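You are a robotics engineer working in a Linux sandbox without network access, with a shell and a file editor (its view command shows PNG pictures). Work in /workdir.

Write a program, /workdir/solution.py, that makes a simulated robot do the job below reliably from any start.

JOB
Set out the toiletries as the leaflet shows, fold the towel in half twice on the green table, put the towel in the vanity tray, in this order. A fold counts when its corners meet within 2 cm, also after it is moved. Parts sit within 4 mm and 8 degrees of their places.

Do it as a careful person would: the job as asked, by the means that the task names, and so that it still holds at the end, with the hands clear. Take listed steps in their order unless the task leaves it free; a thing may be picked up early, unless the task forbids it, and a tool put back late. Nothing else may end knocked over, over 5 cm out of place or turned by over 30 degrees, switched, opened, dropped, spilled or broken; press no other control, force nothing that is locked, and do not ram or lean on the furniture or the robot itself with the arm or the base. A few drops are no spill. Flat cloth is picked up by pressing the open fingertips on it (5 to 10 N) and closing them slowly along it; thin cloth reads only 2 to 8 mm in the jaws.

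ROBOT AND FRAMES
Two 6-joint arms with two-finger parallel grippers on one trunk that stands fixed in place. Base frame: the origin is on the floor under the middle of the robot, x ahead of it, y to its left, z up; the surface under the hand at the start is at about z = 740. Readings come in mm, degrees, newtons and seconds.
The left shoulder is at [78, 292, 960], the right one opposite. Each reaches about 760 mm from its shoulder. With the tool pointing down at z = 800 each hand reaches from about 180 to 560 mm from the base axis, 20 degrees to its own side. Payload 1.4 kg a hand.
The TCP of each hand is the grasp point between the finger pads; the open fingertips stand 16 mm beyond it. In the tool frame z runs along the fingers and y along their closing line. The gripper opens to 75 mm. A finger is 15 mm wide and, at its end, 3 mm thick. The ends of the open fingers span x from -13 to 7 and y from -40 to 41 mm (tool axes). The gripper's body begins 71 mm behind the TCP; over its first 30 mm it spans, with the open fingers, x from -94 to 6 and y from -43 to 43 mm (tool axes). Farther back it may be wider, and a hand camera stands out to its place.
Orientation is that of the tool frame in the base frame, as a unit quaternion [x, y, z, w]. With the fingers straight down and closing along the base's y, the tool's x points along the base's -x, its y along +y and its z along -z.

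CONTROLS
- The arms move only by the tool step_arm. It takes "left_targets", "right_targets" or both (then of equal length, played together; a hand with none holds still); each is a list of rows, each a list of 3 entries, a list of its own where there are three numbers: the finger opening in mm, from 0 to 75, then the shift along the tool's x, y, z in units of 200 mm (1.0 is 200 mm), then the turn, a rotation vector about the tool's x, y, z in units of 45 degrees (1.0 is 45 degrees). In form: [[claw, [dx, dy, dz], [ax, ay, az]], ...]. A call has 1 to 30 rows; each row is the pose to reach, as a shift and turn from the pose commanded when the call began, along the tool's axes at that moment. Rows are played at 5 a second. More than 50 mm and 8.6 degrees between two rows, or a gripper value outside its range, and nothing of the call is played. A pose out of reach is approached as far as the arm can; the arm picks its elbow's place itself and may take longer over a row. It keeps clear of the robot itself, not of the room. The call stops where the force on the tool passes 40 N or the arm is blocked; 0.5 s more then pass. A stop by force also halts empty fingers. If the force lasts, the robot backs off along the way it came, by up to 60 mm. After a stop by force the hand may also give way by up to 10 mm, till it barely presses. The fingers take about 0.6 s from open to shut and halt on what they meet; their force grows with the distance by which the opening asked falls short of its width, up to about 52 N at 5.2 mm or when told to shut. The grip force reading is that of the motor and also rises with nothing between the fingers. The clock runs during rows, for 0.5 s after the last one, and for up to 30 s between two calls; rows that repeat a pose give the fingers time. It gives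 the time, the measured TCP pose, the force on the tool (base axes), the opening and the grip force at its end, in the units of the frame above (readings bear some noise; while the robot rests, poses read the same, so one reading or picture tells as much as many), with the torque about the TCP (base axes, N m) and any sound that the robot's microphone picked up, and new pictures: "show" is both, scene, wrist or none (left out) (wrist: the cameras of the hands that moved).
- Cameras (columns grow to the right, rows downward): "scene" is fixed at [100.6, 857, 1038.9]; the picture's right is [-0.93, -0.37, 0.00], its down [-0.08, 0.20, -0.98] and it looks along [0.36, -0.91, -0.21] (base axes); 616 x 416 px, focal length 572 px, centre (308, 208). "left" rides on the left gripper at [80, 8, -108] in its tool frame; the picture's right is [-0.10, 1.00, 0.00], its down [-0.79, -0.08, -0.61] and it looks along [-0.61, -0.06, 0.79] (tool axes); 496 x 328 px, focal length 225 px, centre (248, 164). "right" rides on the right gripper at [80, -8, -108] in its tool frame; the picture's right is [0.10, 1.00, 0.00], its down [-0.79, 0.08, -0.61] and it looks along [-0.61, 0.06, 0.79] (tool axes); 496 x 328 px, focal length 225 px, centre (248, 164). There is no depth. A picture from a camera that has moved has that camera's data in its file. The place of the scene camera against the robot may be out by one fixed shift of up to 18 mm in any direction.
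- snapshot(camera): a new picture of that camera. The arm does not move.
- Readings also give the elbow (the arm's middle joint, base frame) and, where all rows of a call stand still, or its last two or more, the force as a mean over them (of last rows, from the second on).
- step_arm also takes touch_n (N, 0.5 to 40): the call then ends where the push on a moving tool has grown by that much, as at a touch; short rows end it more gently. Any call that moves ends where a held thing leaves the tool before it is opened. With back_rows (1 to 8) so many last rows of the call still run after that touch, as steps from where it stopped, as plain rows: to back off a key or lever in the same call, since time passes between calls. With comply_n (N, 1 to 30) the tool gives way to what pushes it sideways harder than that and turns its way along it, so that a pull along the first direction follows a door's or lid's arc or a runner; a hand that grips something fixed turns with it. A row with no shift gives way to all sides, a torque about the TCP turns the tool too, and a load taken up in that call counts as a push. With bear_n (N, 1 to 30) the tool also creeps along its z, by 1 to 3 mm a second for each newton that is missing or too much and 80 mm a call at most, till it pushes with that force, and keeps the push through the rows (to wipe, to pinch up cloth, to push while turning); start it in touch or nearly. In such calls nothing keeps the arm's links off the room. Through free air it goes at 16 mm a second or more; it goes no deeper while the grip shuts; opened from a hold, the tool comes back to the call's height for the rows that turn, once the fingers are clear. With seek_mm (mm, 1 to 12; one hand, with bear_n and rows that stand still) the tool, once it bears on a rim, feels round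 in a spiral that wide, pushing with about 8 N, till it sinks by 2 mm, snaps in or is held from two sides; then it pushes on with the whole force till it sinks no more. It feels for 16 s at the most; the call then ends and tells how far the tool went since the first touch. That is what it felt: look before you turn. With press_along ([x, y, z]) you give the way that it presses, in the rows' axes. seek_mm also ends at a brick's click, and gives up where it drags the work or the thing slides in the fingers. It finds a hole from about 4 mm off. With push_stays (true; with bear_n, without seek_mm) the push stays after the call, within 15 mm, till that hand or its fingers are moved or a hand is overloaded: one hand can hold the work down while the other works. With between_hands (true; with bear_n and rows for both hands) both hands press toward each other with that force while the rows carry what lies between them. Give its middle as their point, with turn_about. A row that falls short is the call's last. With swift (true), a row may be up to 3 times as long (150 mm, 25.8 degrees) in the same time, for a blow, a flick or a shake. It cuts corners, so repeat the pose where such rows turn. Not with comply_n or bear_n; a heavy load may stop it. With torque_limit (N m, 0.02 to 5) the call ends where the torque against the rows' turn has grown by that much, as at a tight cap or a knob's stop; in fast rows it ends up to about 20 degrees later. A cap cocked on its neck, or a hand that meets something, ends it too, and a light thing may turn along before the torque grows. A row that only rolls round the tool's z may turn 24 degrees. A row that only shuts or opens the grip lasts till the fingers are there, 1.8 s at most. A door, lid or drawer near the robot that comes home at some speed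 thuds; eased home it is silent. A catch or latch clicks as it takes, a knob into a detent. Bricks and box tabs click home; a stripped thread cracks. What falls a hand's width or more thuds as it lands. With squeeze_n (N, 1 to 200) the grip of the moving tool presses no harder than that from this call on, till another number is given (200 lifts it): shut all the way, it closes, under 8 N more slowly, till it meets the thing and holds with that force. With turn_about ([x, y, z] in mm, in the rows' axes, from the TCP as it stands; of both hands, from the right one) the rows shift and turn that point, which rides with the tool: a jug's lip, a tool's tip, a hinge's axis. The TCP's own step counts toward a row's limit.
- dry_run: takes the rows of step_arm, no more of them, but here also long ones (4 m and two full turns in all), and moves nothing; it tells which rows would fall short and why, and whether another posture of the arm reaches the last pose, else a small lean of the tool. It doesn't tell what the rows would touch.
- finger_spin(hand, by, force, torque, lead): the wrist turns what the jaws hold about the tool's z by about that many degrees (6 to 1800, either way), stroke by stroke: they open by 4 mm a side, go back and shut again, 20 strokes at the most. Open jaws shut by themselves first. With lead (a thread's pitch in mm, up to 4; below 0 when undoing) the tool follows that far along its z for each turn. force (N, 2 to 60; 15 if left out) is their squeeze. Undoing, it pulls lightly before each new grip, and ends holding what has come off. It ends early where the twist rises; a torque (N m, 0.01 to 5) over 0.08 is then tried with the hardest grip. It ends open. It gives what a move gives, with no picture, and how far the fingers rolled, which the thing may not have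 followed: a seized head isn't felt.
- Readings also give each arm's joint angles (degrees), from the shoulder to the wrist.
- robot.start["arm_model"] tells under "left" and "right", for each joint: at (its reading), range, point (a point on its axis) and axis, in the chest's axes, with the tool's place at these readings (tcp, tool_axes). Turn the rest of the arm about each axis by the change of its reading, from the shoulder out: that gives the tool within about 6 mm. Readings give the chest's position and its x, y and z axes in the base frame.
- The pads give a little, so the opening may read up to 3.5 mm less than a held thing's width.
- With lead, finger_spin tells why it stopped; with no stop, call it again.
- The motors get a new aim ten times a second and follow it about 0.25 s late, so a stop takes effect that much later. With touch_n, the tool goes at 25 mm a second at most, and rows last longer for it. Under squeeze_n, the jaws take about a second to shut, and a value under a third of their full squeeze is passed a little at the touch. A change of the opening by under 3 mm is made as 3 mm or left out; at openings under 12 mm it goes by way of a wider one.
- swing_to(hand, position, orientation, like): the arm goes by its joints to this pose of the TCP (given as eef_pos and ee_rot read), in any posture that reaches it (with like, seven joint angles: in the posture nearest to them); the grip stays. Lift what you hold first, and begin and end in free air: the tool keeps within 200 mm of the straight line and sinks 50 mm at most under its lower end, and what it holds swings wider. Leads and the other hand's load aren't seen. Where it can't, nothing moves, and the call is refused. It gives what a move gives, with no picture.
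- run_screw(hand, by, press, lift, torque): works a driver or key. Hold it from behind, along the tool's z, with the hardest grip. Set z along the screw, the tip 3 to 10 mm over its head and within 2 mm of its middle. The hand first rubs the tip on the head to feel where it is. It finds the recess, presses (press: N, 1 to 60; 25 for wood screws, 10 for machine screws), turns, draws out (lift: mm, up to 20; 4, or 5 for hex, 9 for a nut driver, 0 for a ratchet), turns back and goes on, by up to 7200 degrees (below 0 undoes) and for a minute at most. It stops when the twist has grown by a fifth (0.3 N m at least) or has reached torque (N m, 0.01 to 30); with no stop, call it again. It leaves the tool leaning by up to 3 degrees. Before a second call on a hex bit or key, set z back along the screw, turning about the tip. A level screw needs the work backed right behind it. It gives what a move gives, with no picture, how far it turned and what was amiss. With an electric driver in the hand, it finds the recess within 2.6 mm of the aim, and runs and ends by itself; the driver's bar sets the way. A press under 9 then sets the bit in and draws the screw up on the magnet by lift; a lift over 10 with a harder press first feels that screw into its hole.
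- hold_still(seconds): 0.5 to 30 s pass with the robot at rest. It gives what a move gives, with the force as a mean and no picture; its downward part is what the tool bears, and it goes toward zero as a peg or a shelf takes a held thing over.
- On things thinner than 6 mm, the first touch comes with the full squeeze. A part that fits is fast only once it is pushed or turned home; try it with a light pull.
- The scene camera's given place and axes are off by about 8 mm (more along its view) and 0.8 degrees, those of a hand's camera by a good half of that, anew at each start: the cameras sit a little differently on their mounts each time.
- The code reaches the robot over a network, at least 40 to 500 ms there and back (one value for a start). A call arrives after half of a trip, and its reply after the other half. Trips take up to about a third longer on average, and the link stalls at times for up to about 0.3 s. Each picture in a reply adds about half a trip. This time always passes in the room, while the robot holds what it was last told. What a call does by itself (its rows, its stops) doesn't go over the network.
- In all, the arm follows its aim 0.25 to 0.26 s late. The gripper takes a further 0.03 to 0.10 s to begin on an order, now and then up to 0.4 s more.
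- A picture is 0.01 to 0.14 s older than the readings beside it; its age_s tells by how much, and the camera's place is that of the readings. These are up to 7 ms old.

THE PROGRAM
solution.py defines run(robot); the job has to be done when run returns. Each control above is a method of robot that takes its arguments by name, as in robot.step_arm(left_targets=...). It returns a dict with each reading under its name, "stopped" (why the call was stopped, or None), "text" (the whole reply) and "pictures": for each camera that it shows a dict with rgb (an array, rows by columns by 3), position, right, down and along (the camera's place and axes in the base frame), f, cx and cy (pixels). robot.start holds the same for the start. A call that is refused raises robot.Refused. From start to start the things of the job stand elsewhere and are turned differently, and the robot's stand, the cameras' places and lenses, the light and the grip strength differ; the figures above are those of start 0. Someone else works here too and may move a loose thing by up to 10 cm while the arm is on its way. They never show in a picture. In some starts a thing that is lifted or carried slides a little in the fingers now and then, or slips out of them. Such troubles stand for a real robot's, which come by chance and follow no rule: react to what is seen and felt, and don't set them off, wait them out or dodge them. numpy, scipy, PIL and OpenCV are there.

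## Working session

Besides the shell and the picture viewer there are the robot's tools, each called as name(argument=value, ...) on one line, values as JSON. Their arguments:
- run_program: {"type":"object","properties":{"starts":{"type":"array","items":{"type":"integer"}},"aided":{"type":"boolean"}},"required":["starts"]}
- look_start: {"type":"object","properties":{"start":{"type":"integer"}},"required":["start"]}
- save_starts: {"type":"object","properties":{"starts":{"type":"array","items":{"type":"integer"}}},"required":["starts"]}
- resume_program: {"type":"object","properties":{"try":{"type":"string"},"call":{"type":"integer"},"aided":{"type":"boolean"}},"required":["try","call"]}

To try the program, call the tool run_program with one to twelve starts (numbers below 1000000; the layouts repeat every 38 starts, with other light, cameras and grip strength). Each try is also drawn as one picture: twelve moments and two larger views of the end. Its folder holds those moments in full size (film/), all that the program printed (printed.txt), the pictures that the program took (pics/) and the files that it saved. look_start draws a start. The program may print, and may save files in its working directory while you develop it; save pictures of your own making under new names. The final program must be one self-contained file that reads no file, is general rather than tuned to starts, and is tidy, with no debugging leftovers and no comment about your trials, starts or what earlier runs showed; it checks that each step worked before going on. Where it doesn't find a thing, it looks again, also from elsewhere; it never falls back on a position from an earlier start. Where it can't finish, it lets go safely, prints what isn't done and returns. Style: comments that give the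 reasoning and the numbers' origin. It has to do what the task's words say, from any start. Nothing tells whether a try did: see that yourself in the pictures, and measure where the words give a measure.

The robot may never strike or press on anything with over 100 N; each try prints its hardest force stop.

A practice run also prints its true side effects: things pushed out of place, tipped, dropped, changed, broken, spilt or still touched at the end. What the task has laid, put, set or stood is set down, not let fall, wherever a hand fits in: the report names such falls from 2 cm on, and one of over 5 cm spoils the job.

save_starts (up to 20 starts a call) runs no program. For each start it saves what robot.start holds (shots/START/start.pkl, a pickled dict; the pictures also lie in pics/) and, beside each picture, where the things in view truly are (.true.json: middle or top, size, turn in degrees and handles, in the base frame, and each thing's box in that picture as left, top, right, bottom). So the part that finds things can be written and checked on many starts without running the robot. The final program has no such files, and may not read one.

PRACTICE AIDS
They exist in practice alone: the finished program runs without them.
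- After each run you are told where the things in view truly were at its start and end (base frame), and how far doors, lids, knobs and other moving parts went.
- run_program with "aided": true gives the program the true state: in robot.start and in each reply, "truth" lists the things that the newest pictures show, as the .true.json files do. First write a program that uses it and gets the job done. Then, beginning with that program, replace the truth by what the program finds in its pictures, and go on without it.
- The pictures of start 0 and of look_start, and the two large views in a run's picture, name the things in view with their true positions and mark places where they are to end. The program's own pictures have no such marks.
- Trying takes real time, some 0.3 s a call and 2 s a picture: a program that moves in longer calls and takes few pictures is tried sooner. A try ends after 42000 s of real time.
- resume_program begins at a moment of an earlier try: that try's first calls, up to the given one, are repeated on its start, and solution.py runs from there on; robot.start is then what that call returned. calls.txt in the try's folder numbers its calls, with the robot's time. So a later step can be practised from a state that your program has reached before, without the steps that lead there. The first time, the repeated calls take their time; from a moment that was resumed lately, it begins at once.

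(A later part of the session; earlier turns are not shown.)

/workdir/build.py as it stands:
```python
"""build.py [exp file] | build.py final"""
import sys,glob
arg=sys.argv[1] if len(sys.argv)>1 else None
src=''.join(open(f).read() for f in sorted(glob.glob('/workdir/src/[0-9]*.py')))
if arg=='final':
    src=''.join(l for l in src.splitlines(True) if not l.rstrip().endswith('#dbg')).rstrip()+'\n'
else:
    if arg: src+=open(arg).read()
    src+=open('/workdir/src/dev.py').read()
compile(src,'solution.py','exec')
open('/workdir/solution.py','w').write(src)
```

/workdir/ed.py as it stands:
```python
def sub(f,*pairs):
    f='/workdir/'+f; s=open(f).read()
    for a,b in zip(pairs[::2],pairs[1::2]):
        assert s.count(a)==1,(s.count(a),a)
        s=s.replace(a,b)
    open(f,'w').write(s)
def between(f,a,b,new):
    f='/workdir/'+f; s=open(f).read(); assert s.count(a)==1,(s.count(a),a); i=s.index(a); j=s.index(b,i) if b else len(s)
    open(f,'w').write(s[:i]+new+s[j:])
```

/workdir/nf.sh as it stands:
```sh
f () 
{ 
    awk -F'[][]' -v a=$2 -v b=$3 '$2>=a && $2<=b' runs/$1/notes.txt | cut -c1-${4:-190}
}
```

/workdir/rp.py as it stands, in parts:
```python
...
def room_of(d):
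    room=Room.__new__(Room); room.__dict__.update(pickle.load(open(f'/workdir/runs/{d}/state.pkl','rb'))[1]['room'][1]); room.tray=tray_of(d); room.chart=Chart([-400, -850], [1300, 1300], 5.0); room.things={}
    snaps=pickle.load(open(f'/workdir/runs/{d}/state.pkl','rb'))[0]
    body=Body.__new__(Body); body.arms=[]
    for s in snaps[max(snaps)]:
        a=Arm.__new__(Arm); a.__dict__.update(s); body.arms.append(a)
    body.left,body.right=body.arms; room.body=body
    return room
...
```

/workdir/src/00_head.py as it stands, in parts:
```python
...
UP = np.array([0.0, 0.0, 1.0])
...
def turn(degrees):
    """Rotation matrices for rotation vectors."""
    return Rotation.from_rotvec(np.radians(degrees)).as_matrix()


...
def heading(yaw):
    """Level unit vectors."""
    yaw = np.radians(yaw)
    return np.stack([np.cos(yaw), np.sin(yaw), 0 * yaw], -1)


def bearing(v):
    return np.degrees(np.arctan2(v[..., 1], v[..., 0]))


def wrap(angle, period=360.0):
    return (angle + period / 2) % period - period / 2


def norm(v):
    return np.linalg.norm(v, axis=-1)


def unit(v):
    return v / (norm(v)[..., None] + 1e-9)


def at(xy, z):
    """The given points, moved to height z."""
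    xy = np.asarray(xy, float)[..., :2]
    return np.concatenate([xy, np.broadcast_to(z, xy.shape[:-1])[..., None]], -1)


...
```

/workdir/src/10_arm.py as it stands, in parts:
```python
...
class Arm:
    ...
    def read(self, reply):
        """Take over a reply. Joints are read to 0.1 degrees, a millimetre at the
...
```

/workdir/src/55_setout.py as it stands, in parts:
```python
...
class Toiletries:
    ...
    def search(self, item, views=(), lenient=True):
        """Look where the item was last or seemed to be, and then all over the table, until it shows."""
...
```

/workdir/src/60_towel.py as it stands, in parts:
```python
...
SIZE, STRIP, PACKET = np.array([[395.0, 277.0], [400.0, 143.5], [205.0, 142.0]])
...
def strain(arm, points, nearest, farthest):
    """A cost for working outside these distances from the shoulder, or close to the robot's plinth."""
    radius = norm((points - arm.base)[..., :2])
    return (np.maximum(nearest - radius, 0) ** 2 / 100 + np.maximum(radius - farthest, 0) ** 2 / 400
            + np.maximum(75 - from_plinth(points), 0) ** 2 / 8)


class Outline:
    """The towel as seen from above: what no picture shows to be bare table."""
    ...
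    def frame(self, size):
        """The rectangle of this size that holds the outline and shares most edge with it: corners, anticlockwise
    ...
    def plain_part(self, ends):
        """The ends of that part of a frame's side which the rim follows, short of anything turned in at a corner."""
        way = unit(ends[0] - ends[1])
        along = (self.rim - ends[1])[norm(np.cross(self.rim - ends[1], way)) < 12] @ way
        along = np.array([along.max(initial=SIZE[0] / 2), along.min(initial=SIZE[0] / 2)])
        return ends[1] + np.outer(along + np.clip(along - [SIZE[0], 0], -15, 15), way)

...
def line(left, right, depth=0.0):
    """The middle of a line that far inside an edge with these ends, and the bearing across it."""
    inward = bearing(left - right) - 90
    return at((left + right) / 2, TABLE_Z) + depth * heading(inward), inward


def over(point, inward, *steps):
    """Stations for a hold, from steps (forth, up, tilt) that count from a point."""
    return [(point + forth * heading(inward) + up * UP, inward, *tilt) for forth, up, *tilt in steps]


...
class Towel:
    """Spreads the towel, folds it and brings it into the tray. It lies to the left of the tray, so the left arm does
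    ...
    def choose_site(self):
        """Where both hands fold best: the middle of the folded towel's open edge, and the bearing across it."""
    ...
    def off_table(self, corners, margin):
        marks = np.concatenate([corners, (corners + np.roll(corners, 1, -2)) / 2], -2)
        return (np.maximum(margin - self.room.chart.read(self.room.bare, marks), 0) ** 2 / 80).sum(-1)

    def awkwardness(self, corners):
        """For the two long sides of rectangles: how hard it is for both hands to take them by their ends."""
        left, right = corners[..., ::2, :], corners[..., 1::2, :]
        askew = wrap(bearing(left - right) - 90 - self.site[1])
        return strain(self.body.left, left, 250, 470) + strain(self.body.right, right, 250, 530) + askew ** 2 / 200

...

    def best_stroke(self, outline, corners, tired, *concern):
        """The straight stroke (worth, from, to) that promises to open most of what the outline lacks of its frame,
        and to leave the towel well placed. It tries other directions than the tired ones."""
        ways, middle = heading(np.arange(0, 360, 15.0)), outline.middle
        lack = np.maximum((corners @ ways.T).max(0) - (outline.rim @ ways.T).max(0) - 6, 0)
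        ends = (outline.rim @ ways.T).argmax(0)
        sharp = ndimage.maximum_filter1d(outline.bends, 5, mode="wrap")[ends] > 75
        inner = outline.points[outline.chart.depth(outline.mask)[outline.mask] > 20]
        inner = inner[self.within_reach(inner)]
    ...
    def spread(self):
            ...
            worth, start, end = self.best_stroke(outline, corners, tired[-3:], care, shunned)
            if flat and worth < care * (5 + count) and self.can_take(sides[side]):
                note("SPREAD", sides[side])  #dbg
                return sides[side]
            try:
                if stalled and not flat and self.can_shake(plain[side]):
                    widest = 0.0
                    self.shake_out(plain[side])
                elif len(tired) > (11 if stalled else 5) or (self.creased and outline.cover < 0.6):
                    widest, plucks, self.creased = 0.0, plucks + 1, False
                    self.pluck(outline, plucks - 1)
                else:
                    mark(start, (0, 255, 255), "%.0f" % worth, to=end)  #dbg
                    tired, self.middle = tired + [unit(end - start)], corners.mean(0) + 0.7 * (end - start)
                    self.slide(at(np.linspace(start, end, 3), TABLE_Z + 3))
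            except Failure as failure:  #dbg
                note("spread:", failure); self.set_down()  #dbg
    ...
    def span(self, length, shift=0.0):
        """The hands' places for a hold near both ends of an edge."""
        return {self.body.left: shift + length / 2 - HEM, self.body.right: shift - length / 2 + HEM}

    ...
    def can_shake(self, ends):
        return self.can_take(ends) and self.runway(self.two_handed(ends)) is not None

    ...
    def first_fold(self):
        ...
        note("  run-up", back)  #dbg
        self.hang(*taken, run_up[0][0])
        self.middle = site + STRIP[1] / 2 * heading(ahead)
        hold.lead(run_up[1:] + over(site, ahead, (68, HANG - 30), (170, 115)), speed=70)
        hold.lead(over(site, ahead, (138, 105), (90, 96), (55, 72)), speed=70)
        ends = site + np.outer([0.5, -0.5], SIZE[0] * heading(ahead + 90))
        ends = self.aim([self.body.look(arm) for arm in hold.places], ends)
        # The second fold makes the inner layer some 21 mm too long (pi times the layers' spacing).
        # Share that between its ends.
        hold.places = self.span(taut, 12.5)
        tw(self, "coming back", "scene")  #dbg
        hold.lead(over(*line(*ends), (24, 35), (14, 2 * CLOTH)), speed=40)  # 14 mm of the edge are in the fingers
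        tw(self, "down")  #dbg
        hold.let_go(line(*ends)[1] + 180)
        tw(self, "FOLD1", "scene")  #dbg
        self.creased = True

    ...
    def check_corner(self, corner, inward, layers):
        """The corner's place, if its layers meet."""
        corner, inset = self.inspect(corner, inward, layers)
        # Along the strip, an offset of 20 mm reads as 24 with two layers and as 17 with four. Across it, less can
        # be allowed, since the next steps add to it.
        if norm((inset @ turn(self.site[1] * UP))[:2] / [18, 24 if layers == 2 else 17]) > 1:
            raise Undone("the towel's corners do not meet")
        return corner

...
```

```bash
cd /workdir && cat src/40_room.py
```

```text
# ---------------------------------------------------------------- the room

CRUISE = 900.0  # a hand at this height passes over everything on the table but the leaflet
NO_LOAD = np.zeros((0, 4))


class Chart:
    """A grid of square cells on the level, for maps."""

    def __init__(self, low, high, step):
        self.low, self.step = np.array(low[:2], float), step
        self.cells = grid(np.arange(low[0], high[0], step), np.arange(low[1], high[1], step))

    def read(self, image, points):
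        return pick(image, ((points[..., :2] - self.low) / self.step)[..., ::-1])

    @staticmethod
    def hull(mask):
        corners = cv2.convexHull(np.argwhere(mask)[:, ::-1].astype(np.int32))
        return cv2.fillConvexPoly(np.zeros(mask.shape, np.uint8), corners, 1) > 0

    def depth(self, mask):
        """How far each cell lies inside the mask; below zero outside."""
        return (ndimage.distance_transform_edt(mask) - ndimage.distance_transform_edt(~mask)
                + np.where(mask, -0.5, 0.5)) * self.step


def largest(mask):
    labels = ndimage.label(mask)[0]
    return labels == np.bincount(labels.ravel(), minlength=2)[1:].argmax() + 1


class Room:
    """Where the table is, what stands on it, and how the hands get about without meeting anything."""

    def __init__(self, body, tray, views):
        self.body, self.tray = body, tray
        self.chart = Chart([-400, -850], [1300, 1300], 5.0)
        self.green = self.seen = 0
        self.things = {}  # name: balls (x, y, z, radius)
        self.add(views)
        for arm in body.arms:  # look on toward the table's ends, as far as the way is known to be free
            for swung in (-20, -45, -70, -95):
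                q = PARKED + [swung, 0, 0, 0, 0, 0]
                p, R = arm.pose(q)
                if self.clearance(arm, p, R) < 20 or self.chart.read(self.table, p - 250 * R[:, 0]) < 0:
                    break
                body.swing({arm: q})
                views.append(body.look(arm))
                self.add(views[-1:])

    def add(self, views):
        chart, cells = self.chart, at(self.chart.cells, TABLE_Z)
        for view in views:
            green = ndimage.binary_opening(view.table() & (np.hypot(view.red, view.blue) < 0.12), iterations=2)
            self.green = self.green + (view.sample(green, cells) > 0.5)
            self.seen = self.seen + (view.sample(view.free, cells) > 0.5)
        own = self.tray.to_own(cells)[..., :2]
        tray = (np.abs(own) < TRAY_HALF + 4).all(-1)
        top = largest((self.green > 0) | tray)
        top = chart.hull(top & (self.green >= np.maximum(2, 0.8 * self.seen)))
        # Behind the tray, whatever hides the table is the leaflet's stand. Beyond the table there may be
        # walls, except on the robot's side.
        stand = top & (own[..., 0] > TRAY_HALF[0] + 4) & (self.green < np.maximum(1, 0.25 * self.seen))
        stand = ndimage.binary_opening(stand, np.ones((9, 9)))
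        shoulders = np.min([norm(chart.cells - arm.base[:2]) for arm in self.body.arms], 0) < 130
        self.air, self.stand = chart.depth(chart.hull(top | shoulders)), chart.depth(stand)
        self.table = chart.depth(top & ~stand)
        self.place_tray(self.tray)

    def place_tray(self, tray):
        beside = (np.abs(tray.to_own(at(self.chart.cells, 0.0))[..., :2]) > TRAY_HALF + 4).any(-1)
        for balls in self.things.values():  # what is in the tray goes along with it
            if self.tray.ground(balls[0, :3]) > TABLE_Z:
                balls[:, :3] = tray.to_room(self.tray.to_own(balls[:, :3]))
        self.tray, self.bare = tray, self.chart.depth((self.table > 0) & beside)

    def tray_astray(self, views):
        """Whether the views show table where the tray should be, or wood beside it."""
        ring = heading(np.arange(0, 360, 3.0))[:, :2]
        ring /= np.abs(ring).max(1, keepdims=True)
        inside, outside = (self.tray.to_room(at(ring * (TRAY_HALF + more), TABLE_Z + 12)) for more in (-8, 22))
        return any(view.sample(view.table(), inside).sum() + view.sample(view.wood(), outside).sum() > 14
                   for view in views)

    def look_at_tray(self):
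        """The tray is loose. Take over a new place for it if a picture fits that clearly better. Returns the views."""
        tray, fits, views = self.tray, [], self.look(self.tray.to_room([-65, -45, TRAY_TOP]))
        if not views:
            raise Failure("there is no room to look at the tray")
        for view in views:
            _, x, y, yaw = spot_tray(view)
            guess = Tray(x, y, tray.yaw + wrap(yaw - tray.yaw, 90))
            guess.filled = tray.filled
            fits += [TrayFit(view, tray, True, 0.3), TrayFit(view, guess, False, 0.3)]
        shifts = [norm(fit.tray().to_room(SEATS) - tray.to_room(SEATS)).max() for fit in fits]
        shift, fit = max(zip(shifts, fits), key=lambda pair: pair[1].count * (1.4 if pair[0] < 6 else 1))
        note("tray", [fit.count for fit in fits], np.array(shifts))  #dbg
        if shift >= 6 and fit.count > 60:
            self.place_tray(fit.tray())
        return views

    def clearance(self, arm, p, R, gap=OPEN, ignore=(), load=NO_LOAD):
        """For each pose, how far the hand and its load stay from everything. The fingers may touch table and tray."""
        balls = np.r_[hand_balls(gap), load]
        centres, radii = p[..., None, :] + balls[:, :3] @ np.swapaxes(R, -1, -2), balls[:, 3]
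        beside = norm(np.maximum(np.abs(self.tray.to_own(centres)) - [*TRAY_HALF, TRAY_TOP], 0))
        ground = np.minimum(beside, centres[..., 2] - TABLE_Z)
        lean = 0.4 * (centres[..., 2:] - TABLE_Z) * self.tray.axes[:, 0]  # the leaflet leans back by 22 degrees
        stand = -self.chart.read(self.stand, centres - lean)
        room = np.minimum.reduce([self.chart.read(self.air, centres), stand, np.where(radii > 12, ground, np.inf)])
        other = placed_balls(self.body.left if arm is self.body.right else self.body.right)
        return (np.minimum(room, self.distance(centres, ignore, arms=other)) - radii).min(-1)

    def distance(self, points, ignore, **more):
        """From each point to the nearest of the things."""
        balls = np.concatenate([NO_LOAD] + [b for name, b in dict(self.things, **more).items() if name not in ignore])
        return (norm(points[..., None, :] - balls[:, :3]) - balls[:, 3]).min(-1, initial=np.inf)

    def best_pose(self, arm, p, R, cost, gap=OPEN, ignore=(), margin=8.0, elbow=0.0):
        """The index of the cheapest of these poses that is clear and in reach with the elbow bent so far, or None."""
        p = np.broadcast_to(p, (len(R), 3))
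        order = np.argsort(cost)
        for some in np.array_split(order, len(order) // 60 + 1):
            some = some[self.clearance(arm, p[some], R[some], gap, ignore) > margin]
            if len(some):
                q, reached = arm.solve(p[some], R[some], margin=5.0)
                for index in some[reached & (q[:, 2] > elbow)]:
                    return index
        return None

    def travel(self, arm, p, R, heights=(CRUISE, CRUISE + 60), **what):
        """Go to a pose: up, across at the lowest of the heights at which the way is clear, and down."""
        here, goal = arm.pose(), arm.solve(p, R)[0]
        far = norm((here[0] - p)[:2]) > 30 or norm(turn_of(here[1].T @ R)) > 20
        for height in heights:
            ends = [arm.solve(at(place, height), axes, q)[0] if far and place[2] < height else q
                    for place, axes, q in ((*here, arm.q), (p, R, goal))]
            way = np.linspace(*ends, 30)[2:-2]
            if self.clearance(arm, *arm.pose(way), arm.gap, **what).min() > 8 and arm.elbow_room(way).min() > 4:
                break
        if norm(arm.pose(ends[0])[0] - here[0]) > 8:
            self.body.move(arm, arm.pose(ends[0]))
        self.body.swing({arm: np.array([ends[1], goal])})

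    def look_at(self, arm, point, distance, side=0.0):
        """Take a picture of a point from as steeply above as the arm reaches, `side` degrees to the left of that."""
        yaw, pitch, lean, share = grid(np.arange(-45, 46, 15), np.arange(-15, 61, 5), [0, 0.5, 1],
                                       [0.8, 0.9, 1, 1.2]).reshape(-1, 4).T
        R = tool(bearing(point - arm.base) + yaw, pitch, -side * lean)
        # The line of sight through the middle of the strip that the fingers leave free: 17 degrees off the tool's z.
        p = point - apply(R, arm.mount()[0] + distance * share[:, None] * [-0.29, 0.0, 0.96])
        cost = np.abs(pitch + 12) + 0.7 * np.abs(yaw) + 80 * np.abs(share - 1) + (2 * abs(side) + 1) * (1 - lean)
        best = self.best_pose(arm, p, R, cost + 1e3 * (p[:, 2] < TABLE_Z + 60), arm.gap, margin=15.0)
        if best is None:
            return None
        self.travel(arm, p[best], R[best])
        return self.body.look(arm)

    def look_over(self, view, spots, needs):
        """Take another picture like this one, from the posture that shows the most needed of these spots steeply."""
        arm = view.arm
        q = grid(np.arange(-100, 71, 14), [-25, -5, 15, 35], [45, 65, 85, 105], [50, 66, 82], [65, 90, 115],
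                 np.arange(-105, 106, 35)).reshape(-1, 6).astype(float)
        p, R = arm.pose(q)
        eye, axes = arm.camera(p, R)
        shown = pick(ndimage.binary_erosion(view.free, iterations=8), view.project(spots, eye[:, None], axes)) > 0.9
        sight = eye[:, None] - spots
        worth = (shown * unit(sight)[..., 2] / np.maximum(norm(sight), 300) ** 0.5) @ needs
        worth *= (p[:, 2] > TABLE_Z + 100) & (norm(eye - view.eye) > 100)
        best = self.best_pose(arm, p, R, -worth, arm.gap, margin=15.0)
        if best is None:
            raise Failure("there is no room to look around")
        self.travel(arm, p[best], R[best])
        return self.body.look(arm)

    def nearer_arm(self, spot):
        return min(self.body.arms, key=lambda arm: norm(arm.base - spot))

    def look(self, spot):
        """Two pictures of a spot, from either side, by the nearer hand."""
        arm = self.nearer_arm(spot)
        self.make_way(arm)
        if arm.gap:  # shut fingers hide least
            self.body.move(arm, (at(arm.pose()[0], max(CRUISE, arm.pose()[0][2])), arm.pose()[1]))
            self.body.grip(arm, 0)
        return list(filter(None, (self.look_at(arm, spot, 340, side) for side in (-15, 15))))

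    def make_way(self, arm):
        self.park(*[other for other in self.body.arms if other is not arm])

    def park(self, *arms):
        """Draw the hands in, swung as far to their own sides as there is room."""
        for arm in arms:
            q = PARKED + np.outer(np.arange(-30, 21, 5), [1, 0, 0, 0, 0, 0])
            p, R = arm.pose(q)
            best = np.minimum(self.clearance(arm, p, R), 30).argmax()
            if np.abs(arm.q - q[best]).max() > 3:
                self.travel(arm, p[best], R[best])


def placed_balls(arm):
    """Balls that fill out a hand and its forearm where they are now."""
    (p, R), joints, balls = arm.pose(), arm.chain(arm.q)[2][0], hand_balls(arm.gap)
    balls = balls[(balls[:, 3] > 10) | (balls[:, 2] > 0)]
    return np.r_[np.c_[p + balls[:, :3] @ R.T, balls[:, 3] + 15], np.c_[np.linspace(joints[2], joints[3], 5), [65] * 5]]
```

```bash
cd /workdir && nproc && cat > tn0.py <<'EOF'
from rp import *
import time
from multiprocessing import Pool
class V:
    free=None
    def __init__(s,poly): s.poly=poly
    def table(s,k): return np.array(True)
    def wood(s): return np.array(False)
    def sample(s,im,cells):
        if im is None: return np.ones(cells.shape[:-1])
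        e=np.roll(s.poly,-1,0)-s.poly
        return 1.-(np.cross(e,cells[...,None,:]-s.poly)[...,2]>0).all(-1)
def trial(a):
    d,ear,yaw,k=a
    room=room_of(d); T=Towel(room); T.site=T.choose_site()
    def misplacement(corners,care,shunned):
        askew=np.abs(wrap(bearing(corners[...,::2,:]-corners[...,1::2,:])-90-T.site[1]))
        cost=6*(np.sqrt(9+T.awkwardness(corners))-3)+k[0]*np.maximum(askew-k[1],0)
        return T.off_table(corners,30)/2+care*np.where(shunned,np.inf,cost).min(-1)
    T.misplacement=misplacement
    P=np.array([[138,-197],[138,197],[20,197],[-138,-20],[-138,-197]],float)
    if ear: P=P[::-1]*[1,-1]
    mid=T.site[0]+100*heading(T.site[1])+50*heading(T.site[1]+90)
    P=mid+at(P,5.5)@turn((yaw+T.site[1])*UP).T
    tired=[]; log=[]
    for n in range(16):
        o=Outline(room,[V(P)],P.mean(0)); c=o.frame(SIZE); sides=c.reshape(2,2,3)
        plain=np.array([o.plain_part(e) for e in sides]); usable=norm(plain[:,0]-plain[:,1])>264
        if not usable.any(): return 99,log
        side=np.where(~usable,np.inf,T.awkwardness(c)).argmin()
        log.append(int(wrap(line(*sides[side])[1]-T.site[1])))
        if T.can_shake(plain[side]): return n,log
        w,s,e=T.best_stroke(o,c,tired[-3:],2.0,~usable); tired.append(unit(e-s))
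        cen=o.middle
        for l in np.arange(20,norm(e-s)+1,20):
            lever=s+(l-10)*unit(e-s)-cen; spin=np.cross(lever,20*unit(e-s))/(130**2+norm(lever)**2); sh=20*unit(e-s)-np.cross(spin,lever)
            P=cen+sh+(P-cen)@turn(np.degrees(spin)).T; cen=cen+sh
    return 16,log
if __name__=='__main__':
  with Pool(4) as p:
    for k in eval(sys.argv[1]):
        R=p.map(trial,[(d,e,y,k) for d in ('069_start1045','069_start1026','069_start1022','069_start1013') for e in (0,1) for y in (0,)])
        print(k,[r[0] for r in R]); print('  ',R[0][1],R[2][1],flush=True)
EOF
OMP_NUM_THREADS=1 OPENBLAS_NUM_THREADS=1 timeout 560 python3 tn0.py "[(0,90),(1,90),(2,90),(2,60),(4,60)]"
```

```text
2
(0, 90) [16, 16, 16, 16, 16, 16, 16, 16]
   [-180, -171, -165, -156, -150, -148, -139, -139, -136, -133, -133, -136, -133, -135, -135, -135] [180, 180, -180, -177, -177, -177, -177, -174, -172, -174, -177, -174, -177, -175, -175, -174]
(1, 90) [16, 16, 16, 16, 16, 16, 16, 16]
   [-180, -157, -133, -127, -121, -115, -90, -79, -79, -76, -73, -75, -73, -75, -73, -75] [180, -171, -160, -151, -145, -127, -111, -94, -88, -87, -84, -84, -82, -82, -82, -82]
(2, 90) [16, 16, 13, 16, 16, 9, 16, 16]
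   [-180, -154, -130, -107, -90, -87, -85, -70, -70, -67, -69, -67, -69, -67, -69, -67] [180, 159, 138, 121, 91, 82, 76, 73, 69, 64, 46, 43, 37, 24]
(2, 60) [16, 16, 9, 16, 16, 7, 9, 8]
   [-180, -154, -130, -107, -90, -69, -64, -58, -55, -57, -54, -51, -52, -51, -52, -54] [180, 159, 138, 121, 91, 72, 61, 52, 39, 30]
(4, 60) [11, 16, 10, 11, 16, 16, 6, 7]
   [-180, -147, -120, -90, -67, -58, -58, -40, -46, -31, -7, -1] [180, 159, 135, 117, 87, 69, 55, 51, 36, 24, 3]
```

```bash
cd /workdir && sed -i "s/print('  ',R\[0\]\[1\],R\[2\]\[1\],flush=True)/print('  ',*[r[1] for r in R if r[0]>15],flush=True)/" tn0.py && OMP_NUM_THREADS=1 OPENBLAS_NUM_THREADS=1 timeout 560 python3 tn0.py "[(2,20),(4,20),(4,30),(8,25),(16,25)]"
```

```text
(2, 20) [10, 16, 8, 13, 9, 7, 9, 7]
   [-180, -159, -141, -138, -132, -132, -130, -130, -127, -126, -124, -124, -123, -121, -120, -118]
(4, 20) [8, 7, 8, 8, 10, 7, 6, 7]
  
(4, 30) [8, 12, 8, 8, 10, 7, 6, 7]
  
(8, 25) [7, 7, 7, 99, 12, 6, 5, 7]
   [180, 157]
(16, 25) [7, 7, 6, 6, 7, 6, 5, 3]
  
```

```bash
cd /workdir && cat > an16.py <<'EOF'
import sys,re,glob,numpy as np
np.set_printoptions(linewidth=200,suppress=True,precision=1)
rows=[]
for d in sorted(glob.glob('runs/0[4-9]*_start*')):
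    if int(d[5:8])<47: continue
    try: L=open(d+'/notes.txt').read().splitlines()
    except: continue
    F=None;I=None
    for l in L:
        m=re.match(r'\[\d+\] FOLD2 .*?(\[\[.*\]\]).* D \[(\d+)\]',l)
        if m: F=np.array(eval(m[1]),float); F[0]=[0,0,-1]; D=int(m[2]); I=None
        m=re.search(r'inset 4 \[(.*)\]',l)
        if m and F is not None:
            I=np.array(m[1].split(),float)
            top=F[F[:,2].argmax()]
            rows.append([d[5:],np.linalg.norm(I),np.hypot(F[:,1].max()-top[1],top[0]-F[:,0].min()),D,None])
        m=re.match(r'\[\d+\] STOWED .* D (\d+)',l)
        if m and I is not None: rows[-1][-1]=int(m[1])
rows.sort(key=lambda r:r[1])
print(len(rows))
for r in rows:
    if r[1]>11 or r[3]>19 or (r[4] or 0)>17: print('%s read %.0f true %.0f D %d stowed %s'%tuple(r))
EOF
python3 an16.py
```

```text
63
069_start1026 read 5 true 12 D 21 stowed 14
048_start163 read 6 true 15 D 20 stowed 14
049_start178 read 10 true 11 D 23 stowed 18
049_start173 read 11 true 15 D 18 stowed 20
069_start1015 read 11 true 10 D 13 stowed 21
069_start1025 read 11 true 14 D 14 stowed 12
047_start145 read 11 true 14 D 14 stowed 13
064_start258 read 12 true 9 D 14 stowed 8
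064_start260 read 12 true 15 D 16 stowed 13
047_start139 read 12 true 10 D 10 stowed 9
069_start1027 read 12 true 18 D 18 stowed 16
047_start149 read 12 true 14 D 13 stowed 14
047_start148 read 12 true 21 D 23 stowed 27
047_start143 read 12 true 13 D 13 stowed 19
048_start154 read 13 true 14 D 14 stowed 11
064_start231 read 13 true 15 D 16 stowed 12
069_start1024 read 13 true 14 D 18 stowed 13
064_start263 read 14 true 14 D 19 stowed 14
069_start1014 read 14 true 13 D 20 stowed 15
069_start1045 read 14 true 17 D 17 stowed 12
067_start1007 read 14 true 10 D 12 stowed 11
064_start257 read 14 true 15 D 16 stowed 13
064_start259 read 14 true 14 D 15 stowed 13
064_start256 read 15 true 16 D 17 stowed 14
069_start1022 read 15 true 10 D 9 stowed 6
049_start168 read 15 true 16 D 22 stowed 19
069_start1060 read 15 true 14 D 14 stowed 14
047_start144 read 15 true 13 D 13 stowed 9
048_start158 read 15 true 23 D 25 stowed 22
049_start167 read 16 true 17 D 19 stowed 18
047_start165 read 16 true 13 D 14 stowed 12
048_start153 read 18 true 13 D 15 stowed 12
049_start173 read 18 true 19 D 22 stowed None
069_start1026 read 19 true 14 D 14 stowed None
```

```bash
cd /workdir && cat > an17.py <<'EOF'
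import sys,io,contextlib,numpy as np
sys.argv=['',*sys.argv[1:]]
with contextlib.redirect_stdout(io.StringIO()): exec(open('an8.py').read())
X=R[:,[0,1,2,3,4,5,6,7,8,9,11,12,13,14,15,16]]
rng=np.random.default_rng(0)
Z=rng.multivariate_normal(X.mean(0),np.cov(X.T)*1.15,200000)
def D(Q):
    Q=np.concatenate([Q[:,:1]*0,Q],1); return np.linalg.norm(Q[:,:,None]-Q[:,None],axis=-1)
def ev(lx=0,rx=0,s=0,ux=0,uy=0):
    f=Z[:,:4].reshape(-1,2,2)+[[lx,s],[rx,s]]
    add=np.array([[lx,s],[ux+rx/2,uy-s/2],[ux-rx/2,uy+s/2]])
    A,B=D(Z[:,4:10].reshape(-1,3,2)+add),D(Z[:,10:].reshape(-1,3,2)+add)
    pair=lambda M:np.max([M[:,0,1],M[:,2,3],M[:,0,3],M[:,1,2]],0)>20
    f1=np.linalg.norm(f,axis=-1).max(1)>20; a,b=A.max((1,2))>20,B.max((1,2))>20
    return 'f1 %.1f  all: fold2 %.1f stowed %.1f either %.1f  pairs: %.1f %.1f'%tuple(100*np.mean(x) for x in (f1,a,b,a|b,pair(A),pair(B)))
for k in [{},dict(uy=-1),dict(uy=-2),dict(uy=-3),dict(ux=2),dict(rx=3),dict(lx=-2),dict(s=-1),dict(s=-2),dict(s=1),dict(lx=-2,rx=3,uy=-1.5),dict(lx=-2,rx=3,uy=-2,s=-1)]: print(str(k).ljust(45),ev(**k))
EOF
python3 an17.py 064 069; python3 an8.py 046 047 048 049 | tail -2
```

```text
{}                                            f1 9.4  all: fold2 12.5 stowed 2.2 either 13.4  pairs: 4.9 0.8
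{'uy': -1}                                    f1 9.4  all: fold2 10.1 stowed 2.4 either 11.4  pairs: 4.8 0.9
{'uy': -2}                                    f1 9.4  all: fold2 8.5 stowed 3.0 either 10.4  pairs: 4.7 1.0
{'uy': -3}                                    f1 9.4  all: fold2 7.4 stowed 4.0 either 10.3  pairs: 4.6 1.1
{'ux': 2}                                     f1 9.4  all: fold2 12.4 stowed 1.7 either 12.9  pairs: 4.8 0.8
{'rx': 3}                                     f1 7.0  all: fold2 14.1 stowed 4.4 either 15.6  pairs: 7.0 2.6
{'lx': -2}                                    f1 9.4  all: fold2 12.5 stowed 1.7 either 13.0  pairs: 4.8 0.8
{'s': -1}                                     f1 6.0  all: fold2 15.4 stowed 2.7 either 16.2  pairs: 7.4 1.3
{'s': -2}                                     f1 3.7  all: fold2 19.2 stowed 3.7 either 20.0  pairs: 11.0 2.2
{'s': 1}                                      f1 14.0  all: fold2 10.3 stowed 2.0 either 11.3  pairs: 3.3 0.5
{'lx': -2, 'rx': 3, 'uy': -1.5}               f1 7.0  all: fold2 10.9 stowed 4.0 either 12.4  pairs: 6.8 2.7
{'lx': -2, 'rx': 3, 'uy': -2, 's': -1}        f1 4.2  all: fold2 12.9 stowed 5.1 either 14.7  pairs: 9.2 4.0
[ 1.3  6.1 -1.9 11.6  0.9  5.9 -0.4 11.6 -1.2  0.5 14.6  1.9  3.1  2.6  8.1 -0.5 -2.6 13.2]
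[2.1 2.1 3.7 2.5 2.2 2.  5.2 4.5 3.8 5.  3.8 1.9 2.8 5.1 4.1 3.9 5.6 3.8]
```

```bash
cd /workdir && grep -l -iE "slack|VARIANT|buckle" exp/* ; grep -n -iE "slack|VARIANT|buckle" exp/*.py exp/*.txt | cut -c1-220 | head -40; grep -h VARIANT runs/*/notes.txt | wc -l; for r in 050 051 052 053 054 055 056 057 058 059 060 061 062 063; do echo $r $(ls -d runs/${r}_* | wc -l) $(grep -h VARIANT runs/${r}_*/notes.txt | head -3 | tr '\n' ' '); done
```

```text
exp/e26.py
exp/e27.py
exp/e29.py
exp/e30.txt
exp/final_065.txt
exp/tmp.py
exp/e26.py:13:        tab = (17, 34, 44, 24)[(h + k) % 4]; SHEET = (tab, tab + 18, 1, 0); note('VARIANT', tab)
exp/e27.py:13:        note('VARIANT', 'upper' if T.creased else SHEET.depth)
exp/e29.py:19:VARIANTS = [(30, 50, 8.0), (30, 44, 14.0), (30, 44, 20.0), (25, 40, 18.0)]
exp/e29.py:35:        d, j, t = VARIANTS[(h + k) % len(VARIANTS)]
exp/tmp.py:2:VARIANT=(28,48,2,0)
exp/tmp.py:12:    DOUBLE = Grip(*VARIANT)
exp/e30.txt:10:    DOUBLE = Grip(*VARIANT)
exp/final_065.txt:140:        self.slack = np.zeros(6)
exp/final_065.txt:170:        q = self.q + self.slack if q is None else q
exp/final_065.txt:238:        self.slack = np.clip(self.slack - (q - self.q), -PLAY, PLAY)
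exp/final_065.txt:450:        self.q = arm.q + np.linalg.solve(arm.jacobian(arm.q)[0], miss) + arm.slack
87
050 3
051 3
052 6
053 1
054 1
055 1
056 1
057 1
058 1
059 1
060 1
061 1
062 1
063 1grep: exp/src_064: Is a directory
```

```bash
cd /workdir && source nf.sh; f 069_start1014 476 620 200 | grep -vE "shot|tray|corner |inset"
```

```text
[476] misses [[6.27 7.36] [5.76 1.51]] plain [393.8 390.7] 1 tired 0
[476] stroke [ 1.33  0.    0.    0.    0.   -0.   20.  ] lack 1.33
[476] SPREAD [[334.4 471.7 745.5] [262.4  83.4 745.5]]
[484] hover [[266,226,3],[269,-170,3],[-7,-171,3],[-9,222,3]]   D []
[487]   pinch left [ 0.07 -1.8   2.87] gap 2.50 [-3.7  0.2  8.9] pitch 0 felt -1.17
[487]   pinch right [ 3.78  1.62 11.6 ] gap 2.80 [-3.3 -3.3  7.8] pitch 5 felt 6.80
[489] pinched [[262,226,3],[266,-170,3],[16,-165,21],[9,217,18]] tips [[9,200,6],[16,-141,15]] D []
[489]   run-up 50
[490]   led left [-1.91 -2.34 -2.13] [0 0 0] gap 2.50
[490]   led right [-0.26  2.05 -1.09] [0 5 0] gap 2.80
[491]   led left [-0.58 -1.15  0.86] [0 5 8] gap 2.50
[491]   led right [ 1.45  1.09 -2.01] [ 0 20  8] gap 2.80
[493] hanging [[-93,195,60],[-48,-187,43],[-53,-195,316],[-55,194,329]] tips [[-51,177,317],[-48,-178,323]] D [38, 9]
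[494]   led left [-0.01 -0.94  1.04] [0 0 0] gap 2.50
[494]   led right [1.37 4.15 2.99] [0 5 8] gap 2.80
[495]   led left [-0.67 -2.56 -0.53] [0 0 0] gap 2.50
[495]   led right [ 2.62  3.61 -1.38] [0 5 0] gap 2.80
[500] coming back [[-5,197,11],[-11,-194,3],[58,-199,84],[54,193,88]] tips [[54,176,78],[58,-175,86]] D [59, 69]
[501]   led left [ 0.41 -3.22  0.26] [0 0 0] gap 2.50
[501]   led right [2.77 3.67 0.94] [0 5 0] gap 2.80
[501] down [[-8,201,7],[-10,-193,3],[3,-180,26],[7,212,28]] tips [[5,195,18],[0,-155,27]] D [19, 18]
[504] FOLD1 [[-9,200,8],[-11,-192,3],[-13,-180,9],[-8,211,15]]   D [10, 12]
[517]   widths [140.7 141.5]
[517] strip [[-9,200,8],[-11,-192,3],[-13,-180,9],[-8,211,15]]   D [10, 12]
[531]   pinch left [3.18 0.17 0.75] gap 4.40 [ 1.9 -3.8  5.4] pitch 0 felt -0.21
[532] pinched [[-9,200,8],[3,-185,13],[-10,-173,19],[-8,211,15]] tips [[32,-160,8]] D [10, 17]
[534]   led left [ 0.46 -0.42 -0.51] [0 0 0] gap 4.20
[536] over [[-9,200,8],[15,-67,72],[0,-40,76],[1,10,7]] tips [[37,157,73]] D [79]
[537]   led left [ 1.46 -0.21  1.15] [0 0 0] gap 4.20
[538] down [[-9,199,6],[27,-36,46],[6,4,35],[1,11,7]] tips [[37,183,29]] D [54]
[541] FOLD2 [[-9,199,4],[0,7,20],[3,20,10],[1,11,5]]   D [20]
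[552] packet [-80.3 622.  740. ] 78.00 [203.9 138.1]
[575] packet [-80.8 625.1 740. ] 78.00 [205.8 138.8]
[578]   slid [-5.03 11.61  1.59] [-4.6  6.2  3.5]
[591] packet [-39.7 309.9 740. ] 91.50 [203.7 140.3]
[591] STAGED mid [-41. 309.] axis 91 -177 size 194 135 top 775.00 z0 4 [[6,0,20],[20,-4,10],[11,-1,5]] D 20
[600]   pinch right [ 0.33 -2.4   2.03] gap 8.00 [-2.3 -2.8  5. ] pitch 0 felt 1.07
[601] pinched mid [-40. 311.] axis 93 -178 size 190 126 top 781.00 z0 4 [[6,0,19],[19,-4,10],[11,-2,5]] D 19
[602]   led right [ 3.4   0.67 -2.44] [0 0 0] gap 7.70
[604] laid mid [-40.  34.] axis 90 178 size 179 130 top 801.00 z0 11 [[4,1,20],[15,-3,16],[7,-1,6]] D 15
[617] packet [-42.6  34.3 740. ] 91.50 [208.  145.2]
[618] STOWED mid [-40.  32.] axis 90 -179 size 193 133 top 785.00 z0 11 [[4,2,20],[15,-3,16],[7,-1,6]] D 15
```

```bash
cd /workdir && cp -r src exp/src_069 && python3 - <<'EOF'
from ed import *
sub('tn0.py',"tired=[]; log=[]","tired=[]; log=[]; lo=np.array([99.,99])",
"cen=cen+sh\n","cen=cen+sh\n            M=np.linspace(P,np.roll(P,1,0),8); lo=np.minimum(lo,[room.chart.read(room.table,M).min(),room.chart.read(room.bare,M).min()])\n",
"return n,log","return n,log,lo","return 16,log","return 16,log,lo","return 99,log","return 99,log,lo",
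"print(k,[r[0] for r in R]);","print(k,[r[0] for r in R],np.array([r[2] for r in R]).T.astype(int).tolist());")
EOF
OMP_NUM_THREADS=1 OPENBLAS_NUM_THREADS=1 timeout 560 python3 tn0.py "[(3,15),(4,20),(8,20)]"
```

```text
(3, 15) [9, 7, 8, 10, 12, 7, 6, 8] [[22, 13, 13, 8, 25, 39, 23, 21], [10, -34, -34, -37, -18, -50, 23, 21]]
  
(4, 20) [8, 7, 8, 8, 10, 7, 6, 7] [[25, 24, 13, 10, 24, 29, 1, 24], [25, -5, -34, -37, -18, -40, 1, 24]]
  
(8, 20) [7, 7, 7, 99, 12, 6, 5, 7] [[25, 16, 4, 27, 21, 29, -7, 17], [25, 16, -51, -69, -20, -30, -7, 7]]
   [180, 157]
```

```bash
cd /workdir && python3 - <<'EOF'
from ed import *
f='src/60_towel.py'
between(f,'    def awkwardness(self, corners):','    def best_stroke(','''    def askew(self, corners):
        """For the two long sides of rectangles: how far they are turned from facing the robot."""
        return np.abs(wrap(bearing(corners[..., ::2, :] - corners[..., 1::2, :]) - 90 - self.site[1]))

    def awkwardness(self, corners):
        """For the two long sides of rectangles: how hard it is for both hands to take them by their ends."""
        return (strain(self.body.left, corners[..., ::2, :], 250, 470)
                + strain(self.body.right, corners[..., 1::2, :], 250, 530) + self.askew(corners) ** 2 / 200)

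    def misplacement(self, corners, care, shunned):
        """How badly rectangles lie: off the bare table or, as far as that is of concern yet, so that no long side
        but a shunned one is handy. Then turning counts most, since a half turn leads through worse places."""
        cost = 6 * (np.sqrt(9 + self.awkwardness(corners)) - 3)
        cost += 4 * shunned.any() * np.maximum(self.askew(corners) - 20, 0)
        return self.off_table(corners, 30) / 2 + care * np.where(shunned, np.inf, cost).min(-1)

''')
sub(f,'(11 if stalled else 5)','(14 if stalled else 5)',
'''        # Along the strip, an offset of 20 mm reads as 24 with two layers and as 17 with four. Across it, less can
        # be allowed, since the next steps add to it.''','''        # Along the strip, an offset of 20 mm reads as 24 with two layers. Across it, less can be allowed, since the
        # next steps add to it.''','24 if layers == 2 else 17','24 if layers == 2 else 21',
'''        # Share that between its ends.
        hold.places = self.span(taut, 12.5)''','''        # So lay it a little slack, and short of the end that will be turned over.
        hold.places = self.span(SIZE[0] - 10, 5)''')
EOF
python3 build.py
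```

```text
(no output)
```

run_program(starts=[1029,1030,1031,1032,1033,1034,1035,1036], aided=true)

```text
start 1029: the program ran to its end; ended at 2564 s after 1162 calls; force stops 0; side effects: none; picture: runs/070_start1029/film.png
truly, at the start (base frame, mm): lotion bottle middle [403.0, 119.0, 779.0], turned -58.0 degrees; mouthwash bottle middle [442.0, -349.0, 779.0], turned -98.0 degrees; bath gel bottle middle [524.0, 89.0, 779.0], turned -15.0 degrees; dental kit middle [383.0, -205.0, 785.0], turned 98.0 degrees; wrapped soap middle [372.0, -386.0, 750.0], turned 74.0 degrees; towel middle [537.0, 314.0, 761.0], its own corners [[525.0, 342.0, 743.0], [629.0, 270.0, 743.0], [586.0, 215.0, 754.0], [420.0, 358.0, 743.0]], 29% lying open; green table top [680.0, 120.0, 740.0], turned -90.0 degrees; vanity tray top [570.0, -141.0, 746.0], turned -90.0 degrees; vanity tray middle [570.0, -175.0, 752.0], turned -90.0 degrees
truly, at the end (base frame, mm): lotion bottle middle [680.0, -278.0, 787.0], turned -103.0 degrees; mouthwash bottle middle [629.0, -277.0, 787.0], turned -97.0 degrees; bath gel bottle middle [581.0, -278.0, 787.0], turned -62.0 degrees; dental kit middle [530.0, -279.0, 793.0], turned 90.0 degrees; wrapped soap middle [469.0, -279.0, 768.0], turned 93.0 degrees; towel middle [529.0, -142.0, 759.0], its own corners [[460.0, -46.0, 750.0], [456.0, -65.0, 769.0], [463.0, -43.0, 766.0], [459.0, -48.0, 755.0]], 26% lying open; green table top [680.0, 120.0, 740.0], turned -90.0 degrees; vanity tray top [570.0, -141.0, 746.0], turned -90.0 degrees; vanity tray middle [570.0, -175.0, 752.0], turned -90.0 degrees

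start 1030: the program ran to its end; ended at 809 s after 415 calls; force stops 0; side effects: none; picture: runs/070_start1030/film.png
truly, at the start (base frame, mm): lotion bottle middle [428.0, -17.0, 779.0], turned 111.0 degrees; mouthwash bottle middle [376.0, -220.0, 779.0], turned -85.0 degrees; bath gel bottle middle [363.0, -148.0, 779.0], turned -58.0 degrees; dental kit middle [375.0, 35.0, 785.0], turned 71.0 degrees; wrapped soap middle [450.0, -449.0, 750.0], turned -15.0 degrees; towel middle [557.0, 177.0, 761.0], its own corners [[560.0, 204.0, 742.0], [613.0, 96.0, 744.0], [534.0, 76.0, 773.0], [476.0, 278.0, 743.0]], 28% lying open; green table top [680.0, 70.0, 740.0], turned -90.0 degrees; vanity tray top [570.0, -191.0, 746.0], turned -90.0 degrees; vanity tray middle [570.0, -225.0, 752.0], turned -90.0 degrees
truly, at the end (base frame, mm): lotion bottle middle [681.0, -329.0, 787.0], turned 70.0 degrees; mouthwash bottle middle [629.0, -329.0, 787.0], turned -103.0 degrees; bath gel bottle middle [580.0, -328.0, 787.0], turned -91.0 degrees; dental kit middle [531.0, -329.0, 793.0], turned 91.0 degrees; wrapped soap middle [471.0, -329.0, 768.0], turned 10.0 degrees; towel middle [526.0, -195.0, 759.0], its own corners [[458.0, -102.0, 749.0], [456.0, -111.0, 772.0], [460.0, -96.0, 761.0], [455.0, -105.0, 754.0]], 26% lying open; green table top [680.0, 70.0, 740.0], turned -90.0 degrees; vanity tray top [570.0, -191.0, 746.0], turned -90.0 degrees; vanity tray middle [570.0, -225.0, 752.0], turned -90.0 degrees

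start 1031: the program ran to its end; ended at 708 s after 441 calls; force stops 0; side effects: none; picture: runs/070_start1031/film.png
truly, at the start (base frame, mm): lotion bottle middle [373.0, -16.0, 779.0], turned 157.0 degrees; mouthwash bottle middle [424.0, 129.0, 779.0], turned 86.0 degrees; bath gel bottle middle [393.0, -82.0, 779.0], turned 153.0 degrees; dental kit middle [385.0, -136.0, 785.0], turned -83.0 degrees; wrapped soap middle [479.0, -381.0, 750.0], turned -97.0 degrees; towel middle [518.0, 203.0, 762.0], its own corners [[519.0, 237.0, 743.0], [584.0, 131.0, 744.0], [510.0, 98.0, 772.0], [426.0, 290.0, 743.0]], 28% lying open; green table top [680.0, 120.0, 740.0], turned -90.0 degrees; vanity tray top [570.0, -141.0, 746.0], turned -90.0 degrees
truly, at the end (base frame, mm): lotion bottle middle [681.0, -279.0, 787.0], turned 134.0 degrees; mouthwash bottle middle [631.0, -278.0, 787.0], turned 36.0 degrees; bath gel bottle middle [581.0, -278.0, 787.0], turned -138.0 degrees; dental kit middle [531.0, -277.0, 793.0], turned -90.0 degrees; wrapped soap middle [471.0, -279.0, 768.0], turned -83.0 degrees; towel middle [526.0, -149.0, 760.0], its own corners [[459.0, -57.0, 749.0], [454.0, -65.0, 771.0], [459.0, -51.0, 760.0], [458.0, -60.0, 754.0]], 26% lying open; green table top [680.0, 120.0, 740.0], turned -90.0 degrees; vanity tray top [570.0, -141.0, 746.0], turned -90.0 degrees; vanity tray middle [570.0, -175.0, 752.0], turned -90.0 degrees

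start 1032: the program ran to its end; ended at 677 s after 450 calls; force stops 0; side effects: none; picture: runs/070_start1032/film.png
truly, at the start (base frame, mm): lotion bottle middle [419.0, 54.0, 779.0], turned 118.0 degrees; mouthwash bottle middle [395.0, -52.0, 779.0], turned 39.0 degrees; bath gel bottle middle [389.0, -157.0, 779.0], turned 139.0 degrees; dental kit middle [361.0, -311.0, 785.0], turned 155.0 degrees; wrapped soap middle [481.0, -402.0, 750.0], turned -109.0 degrees; towel middle [566.0, 309.0, 762.0], its own corners [[571.0, 336.0, 743.0], [628.0, 226.0, 743.0], [555.0, 202.0, 773.0], [486.0, 399.0, 743.0]], 28% lying open; green table top [680.0, 120.0, 740.0], turned -90.0 degrees; vanity tray top [570.0, -141.0, 746.0], turned -90.0 degrees; vanity tray middle [570.0, -175.0, 752.0], turned -90.0 degrees
truly, at the end (base frame, mm): lotion bottle middle [680.0, -279.0, 787.0], turned 69.0 degrees; mouthwash bottle middle [630.0, -279.0, 787.0], turned -4.0 degrees; bath gel bottle middle [580.0, -279.0, 787.0], turned 119.0 degrees; dental kit middle [531.0, -279.0, 793.0], turned 90.0 degrees; wrapped soap middle [469.0, -279.0, 768.0], turned -100.0 degrees; towel middle [530.0, -146.0, 759.0], its own corners [[469.0, -48.0, 749.0], [469.0, -59.0, 770.0], [475.0, -42.0, 767.0], [468.0, -48.0, 757.0]], 26% lying open; green table top [680.0, 120.0, 740.0], turned -90.0 degrees; vanity tray top [570.0, -141.0, 746.0], turned -90.0 degrees; vanity tray middle [570.0, -175.0, 752.0], turned -90.0 degrees

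start 1033: the program ran to its end; ended at 1648 s after 945 calls; force stops 0; side effects: none; picture: runs/070_start1033/film.png
truly, at the start (base frame, mm): lotion bottle middle [452.0, 135.0, 779.0], turned -22.0 degrees; mouthwash bottle middle [364.0, -148.0, 779.0], turned 84.0 degrees; bath gel bottle middle [369.0, -233.0, 779.0], turned 98.0 degrees; dental kit middle [385.0, -371.0, 785.0], turned 83.0 degrees; wrapped soap middle [443.0, 44.0, 750.0], turned -172.0 degrees; towel middle [533.0, 317.0, 760.0], its own corners [[525.0, 355.0, 743.0], [621.0, 281.0, 744.0], [591.0, 218.0, 752.0], [421.0, 371.0, 743.0]], 32% lying open; green table top [680.0, 120.0, 740.0], turned -90.0 degrees; vanity tray top [570.0, -141.0, 746.0], turned -90.0 degrees; vanity tray middle [570.0, -175.0, 752.0], turned -90.0 degrees
truly, at the end (base frame, mm): lotion bottle middle [681.0, -278.0, 787.0], turned -67.0 degrees; mouthwash bottle middle [630.0, -279.0, 787.0], turned 61.0 degrees; bath gel bottle middle [581.0, -278.0, 787.0], turned 81.0 degrees; dental kit middle [529.0, -279.0, 793.0], turned 90.0 degrees; wrapped soap middle [469.0, -279.0, 768.0], turned 151.0 degrees; towel middle [534.0, -142.0, 759.0], its own corners [[464.0, -44.0, 764.0], [472.0, -50.0, 757.0], [470.0, -47.0, 749.0], [462.0, -58.0, 766.0]], 27% lying open; green table top [680.0, 120.0, 740.0], turned -90.0 degrees; vanity tray top [570.0, -141.0, 746.0], turned -90.0 degrees; vanity tray middle [570.0, -175.0, 752.0], turned -90.0 degrees

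start 1034: the program ran to its end; ended at 827 s after 499 calls; force stops 0; side effects: none; picture: runs/070_start1034/film.png
truly, at the start (base frame, mm): lotion bottle middle [355.0, 163.0, 779.0], turned -175.0 degrees; mouthwash bottle middle [454.0, -271.0, 779.0], turned 134.0 degrees; bath gel bottle middle [281.0, 43.0, 779.0], turned -135.0 degrees; dental kit middle [293.0, 140.0, 785.0], turned -155.0 degrees; wrapped soap middle [267.0, -69.0, 750.0], turned -138.0 degrees; towel middle [401.0, 327.0, 762.0], its own corners [[397.0, 363.0, 743.0], [496.0, 282.0, 743.0], [444.0, 231.0, 761.0], [295.0, 384.0, 743.0]], 29% lying open; green table top [580.0, 220.0, 740.0], turned -90.0 degrees; vanity tray top [470.0, -41.0, 746.0], turned -90.0 degrees; vanity tray middle [470.0, -75.0, 752.0], turned -90.0 degrees
truly, at the end (base frame, mm): lotion bottle middle [581.0, -177.0, 787.0], turned 150.0 degrees; mouthwash bottle middle [531.0, -177.0, 787.0], turned 151.0 degrees; bath gel bottle middle [481.0, -178.0, 787.0], turned 168.0 degrees; dental kit middle [431.0, -178.0, 793.0], turned 90.0 degrees; wrapped soap middle [369.0, -179.0, 768.0], turned 142.0 degrees; towel middle [434.0, -45.0, 759.0], its own corners [[377.0, 56.0, 753.0], [372.0, 42.0, 774.0], [377.0, 56.0, 765.0], [376.0, 54.0, 759.0]], 26% lying open; green table top [580.0, 220.0, 740.0], turned -90.0 degrees; vanity tray top [470.0, -41.0, 746.0], turned -90.0 degrees; vanity tray middle [470.0, -75.0, 752.0], turned -90.0 degrees

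start 1035: the program ran to its end; ended at 4753 s after 2448 calls; force stops 0; side effects: none; picture: runs/070_start1035/film.png
truly, at the start (base frame, mm): lotion bottle middle [239.0, -109.0, 779.0], turned 94.0 degrees; mouthwash bottle middle [379.0, 67.0, 779.0], turned 176.0 degrees; bath gel bottle middle [258.0, 101.0, 779.0], turned -32.0 degrees; dental kit middle [236.0, -182.0, 785.0], turned 63.0 degrees; wrapped soap middle [343.0, -515.0, 750.0], turned -89.0 degrees; towel middle [398.0, 163.0, 763.0], its own corners [[398.0, 198.0, 743.0], [476.0, 95.0, 743.0], [415.0, 68.0, 784.0], [299.0, 239.0, 743.0]], 28% lying open; green table top [530.0, 70.0, 740.0], turned -90.0 degrees; vanity tray top [420.0, -191.0, 746.0], turned -90.0 degrees; vanity tray middle [420.0, -225.0, 752.0], turned -90.0 degrees; leaflet middle [706.0, -175.0, 873.0], turned -86.0 degrees
truly, at the end (base frame, mm): lotion bottle middle [531.0, -328.0, 787.0], turned 64.0 degrees; mouthwash bottle middle [481.0, -328.0, 787.0], turned 128.0 degrees; bath gel bottle middle [431.0, -329.0, 787.0], turned -93.0 degrees; dental kit middle [379.0, -329.0, 793.0], turned 90.0 degrees; wrapped soap middle [320.0, -328.0, 768.0], turned -26.0 degrees; towel middle [386.0, -199.0, 760.0], its own corners [[322.0, -103.0, 750.0], [313.0, -118.0, 769.0], [324.0, -101.0, 761.0], [322.0, -106.0, 755.0]], 26% lying open; green table top [530.0, 70.0, 740.0], turned -90.0 degrees; vanity tray top [420.0, -191.0, 746.0], turned -90.0 degrees; vanity tray middle [420.0, -225.0, 752.0], turned -90.0 degrees

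start 1036: the program ran to its end; ended at 843 s after 498 calls; force stops 0; side effects: none; picture: runs/070_start1036/film.png
truly, at the start (base frame, mm): lotion bottle middle [420.0, 73.0, 779.0], turned 79.0 degrees; mouthwash bottle middle [453.0, -490.0, 779.0], turned 81.0 degrees; bath gel bottle middle [371.0, -204.0, 779.0], turned -110.0 degrees; dental kit middle [534.0, -460.0, 785.0], turned -132.0 degrees; wrapped soap middle [370.0, -373.0, 750.0], turned -84.0 degrees; towel middle [490.0, 242.0, 761.0], its own corners [[485.0, 281.0, 743.0], [577.0, 193.0, 743.0], [535.0, 138.0, 770.0], [385.0, 306.0, 743.0]], 31% lying open; green table top [680.0, 70.0, 740.0], turned -90.0 degrees; vanity tray top [570.0, -191.0, 746.0], turned -90.0 degrees; vanity tray middle [570.0, -225.0, 752.0], turned -90.0 degrees
truly, at the end (base frame, mm): lotion bottle middle [680.0, -329.0, 787.0], turned 38.0 degrees; mouthwash bottle middle [630.0, -328.0, 787.0], turned 100.0 degrees; bath gel bottle middle [580.0, -329.0, 787.0], turned -121.0 degrees; dental kit middle [531.0, -329.0, 793.0], turned -90.0 degrees; wrapped soap middle [469.0, -329.0, 768.0], turned -66.0 degrees; towel middle [526.0, -198.0, 759.0], its own corners [[455.0, -106.0, 749.0], [453.0, -118.0, 770.0], [459.0, -101.0, 760.0], [453.0, -111.0, 756.0]], 25% lying open; green table top [680.0, 70.0, 740.0], turned -90.0 degrees; vanity tray top [570.0, -191.0, 746.0], turned -90.0 degrees; vanity tray middle [570.0, -225.0, 752.0], turned -90.0 degrees
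```

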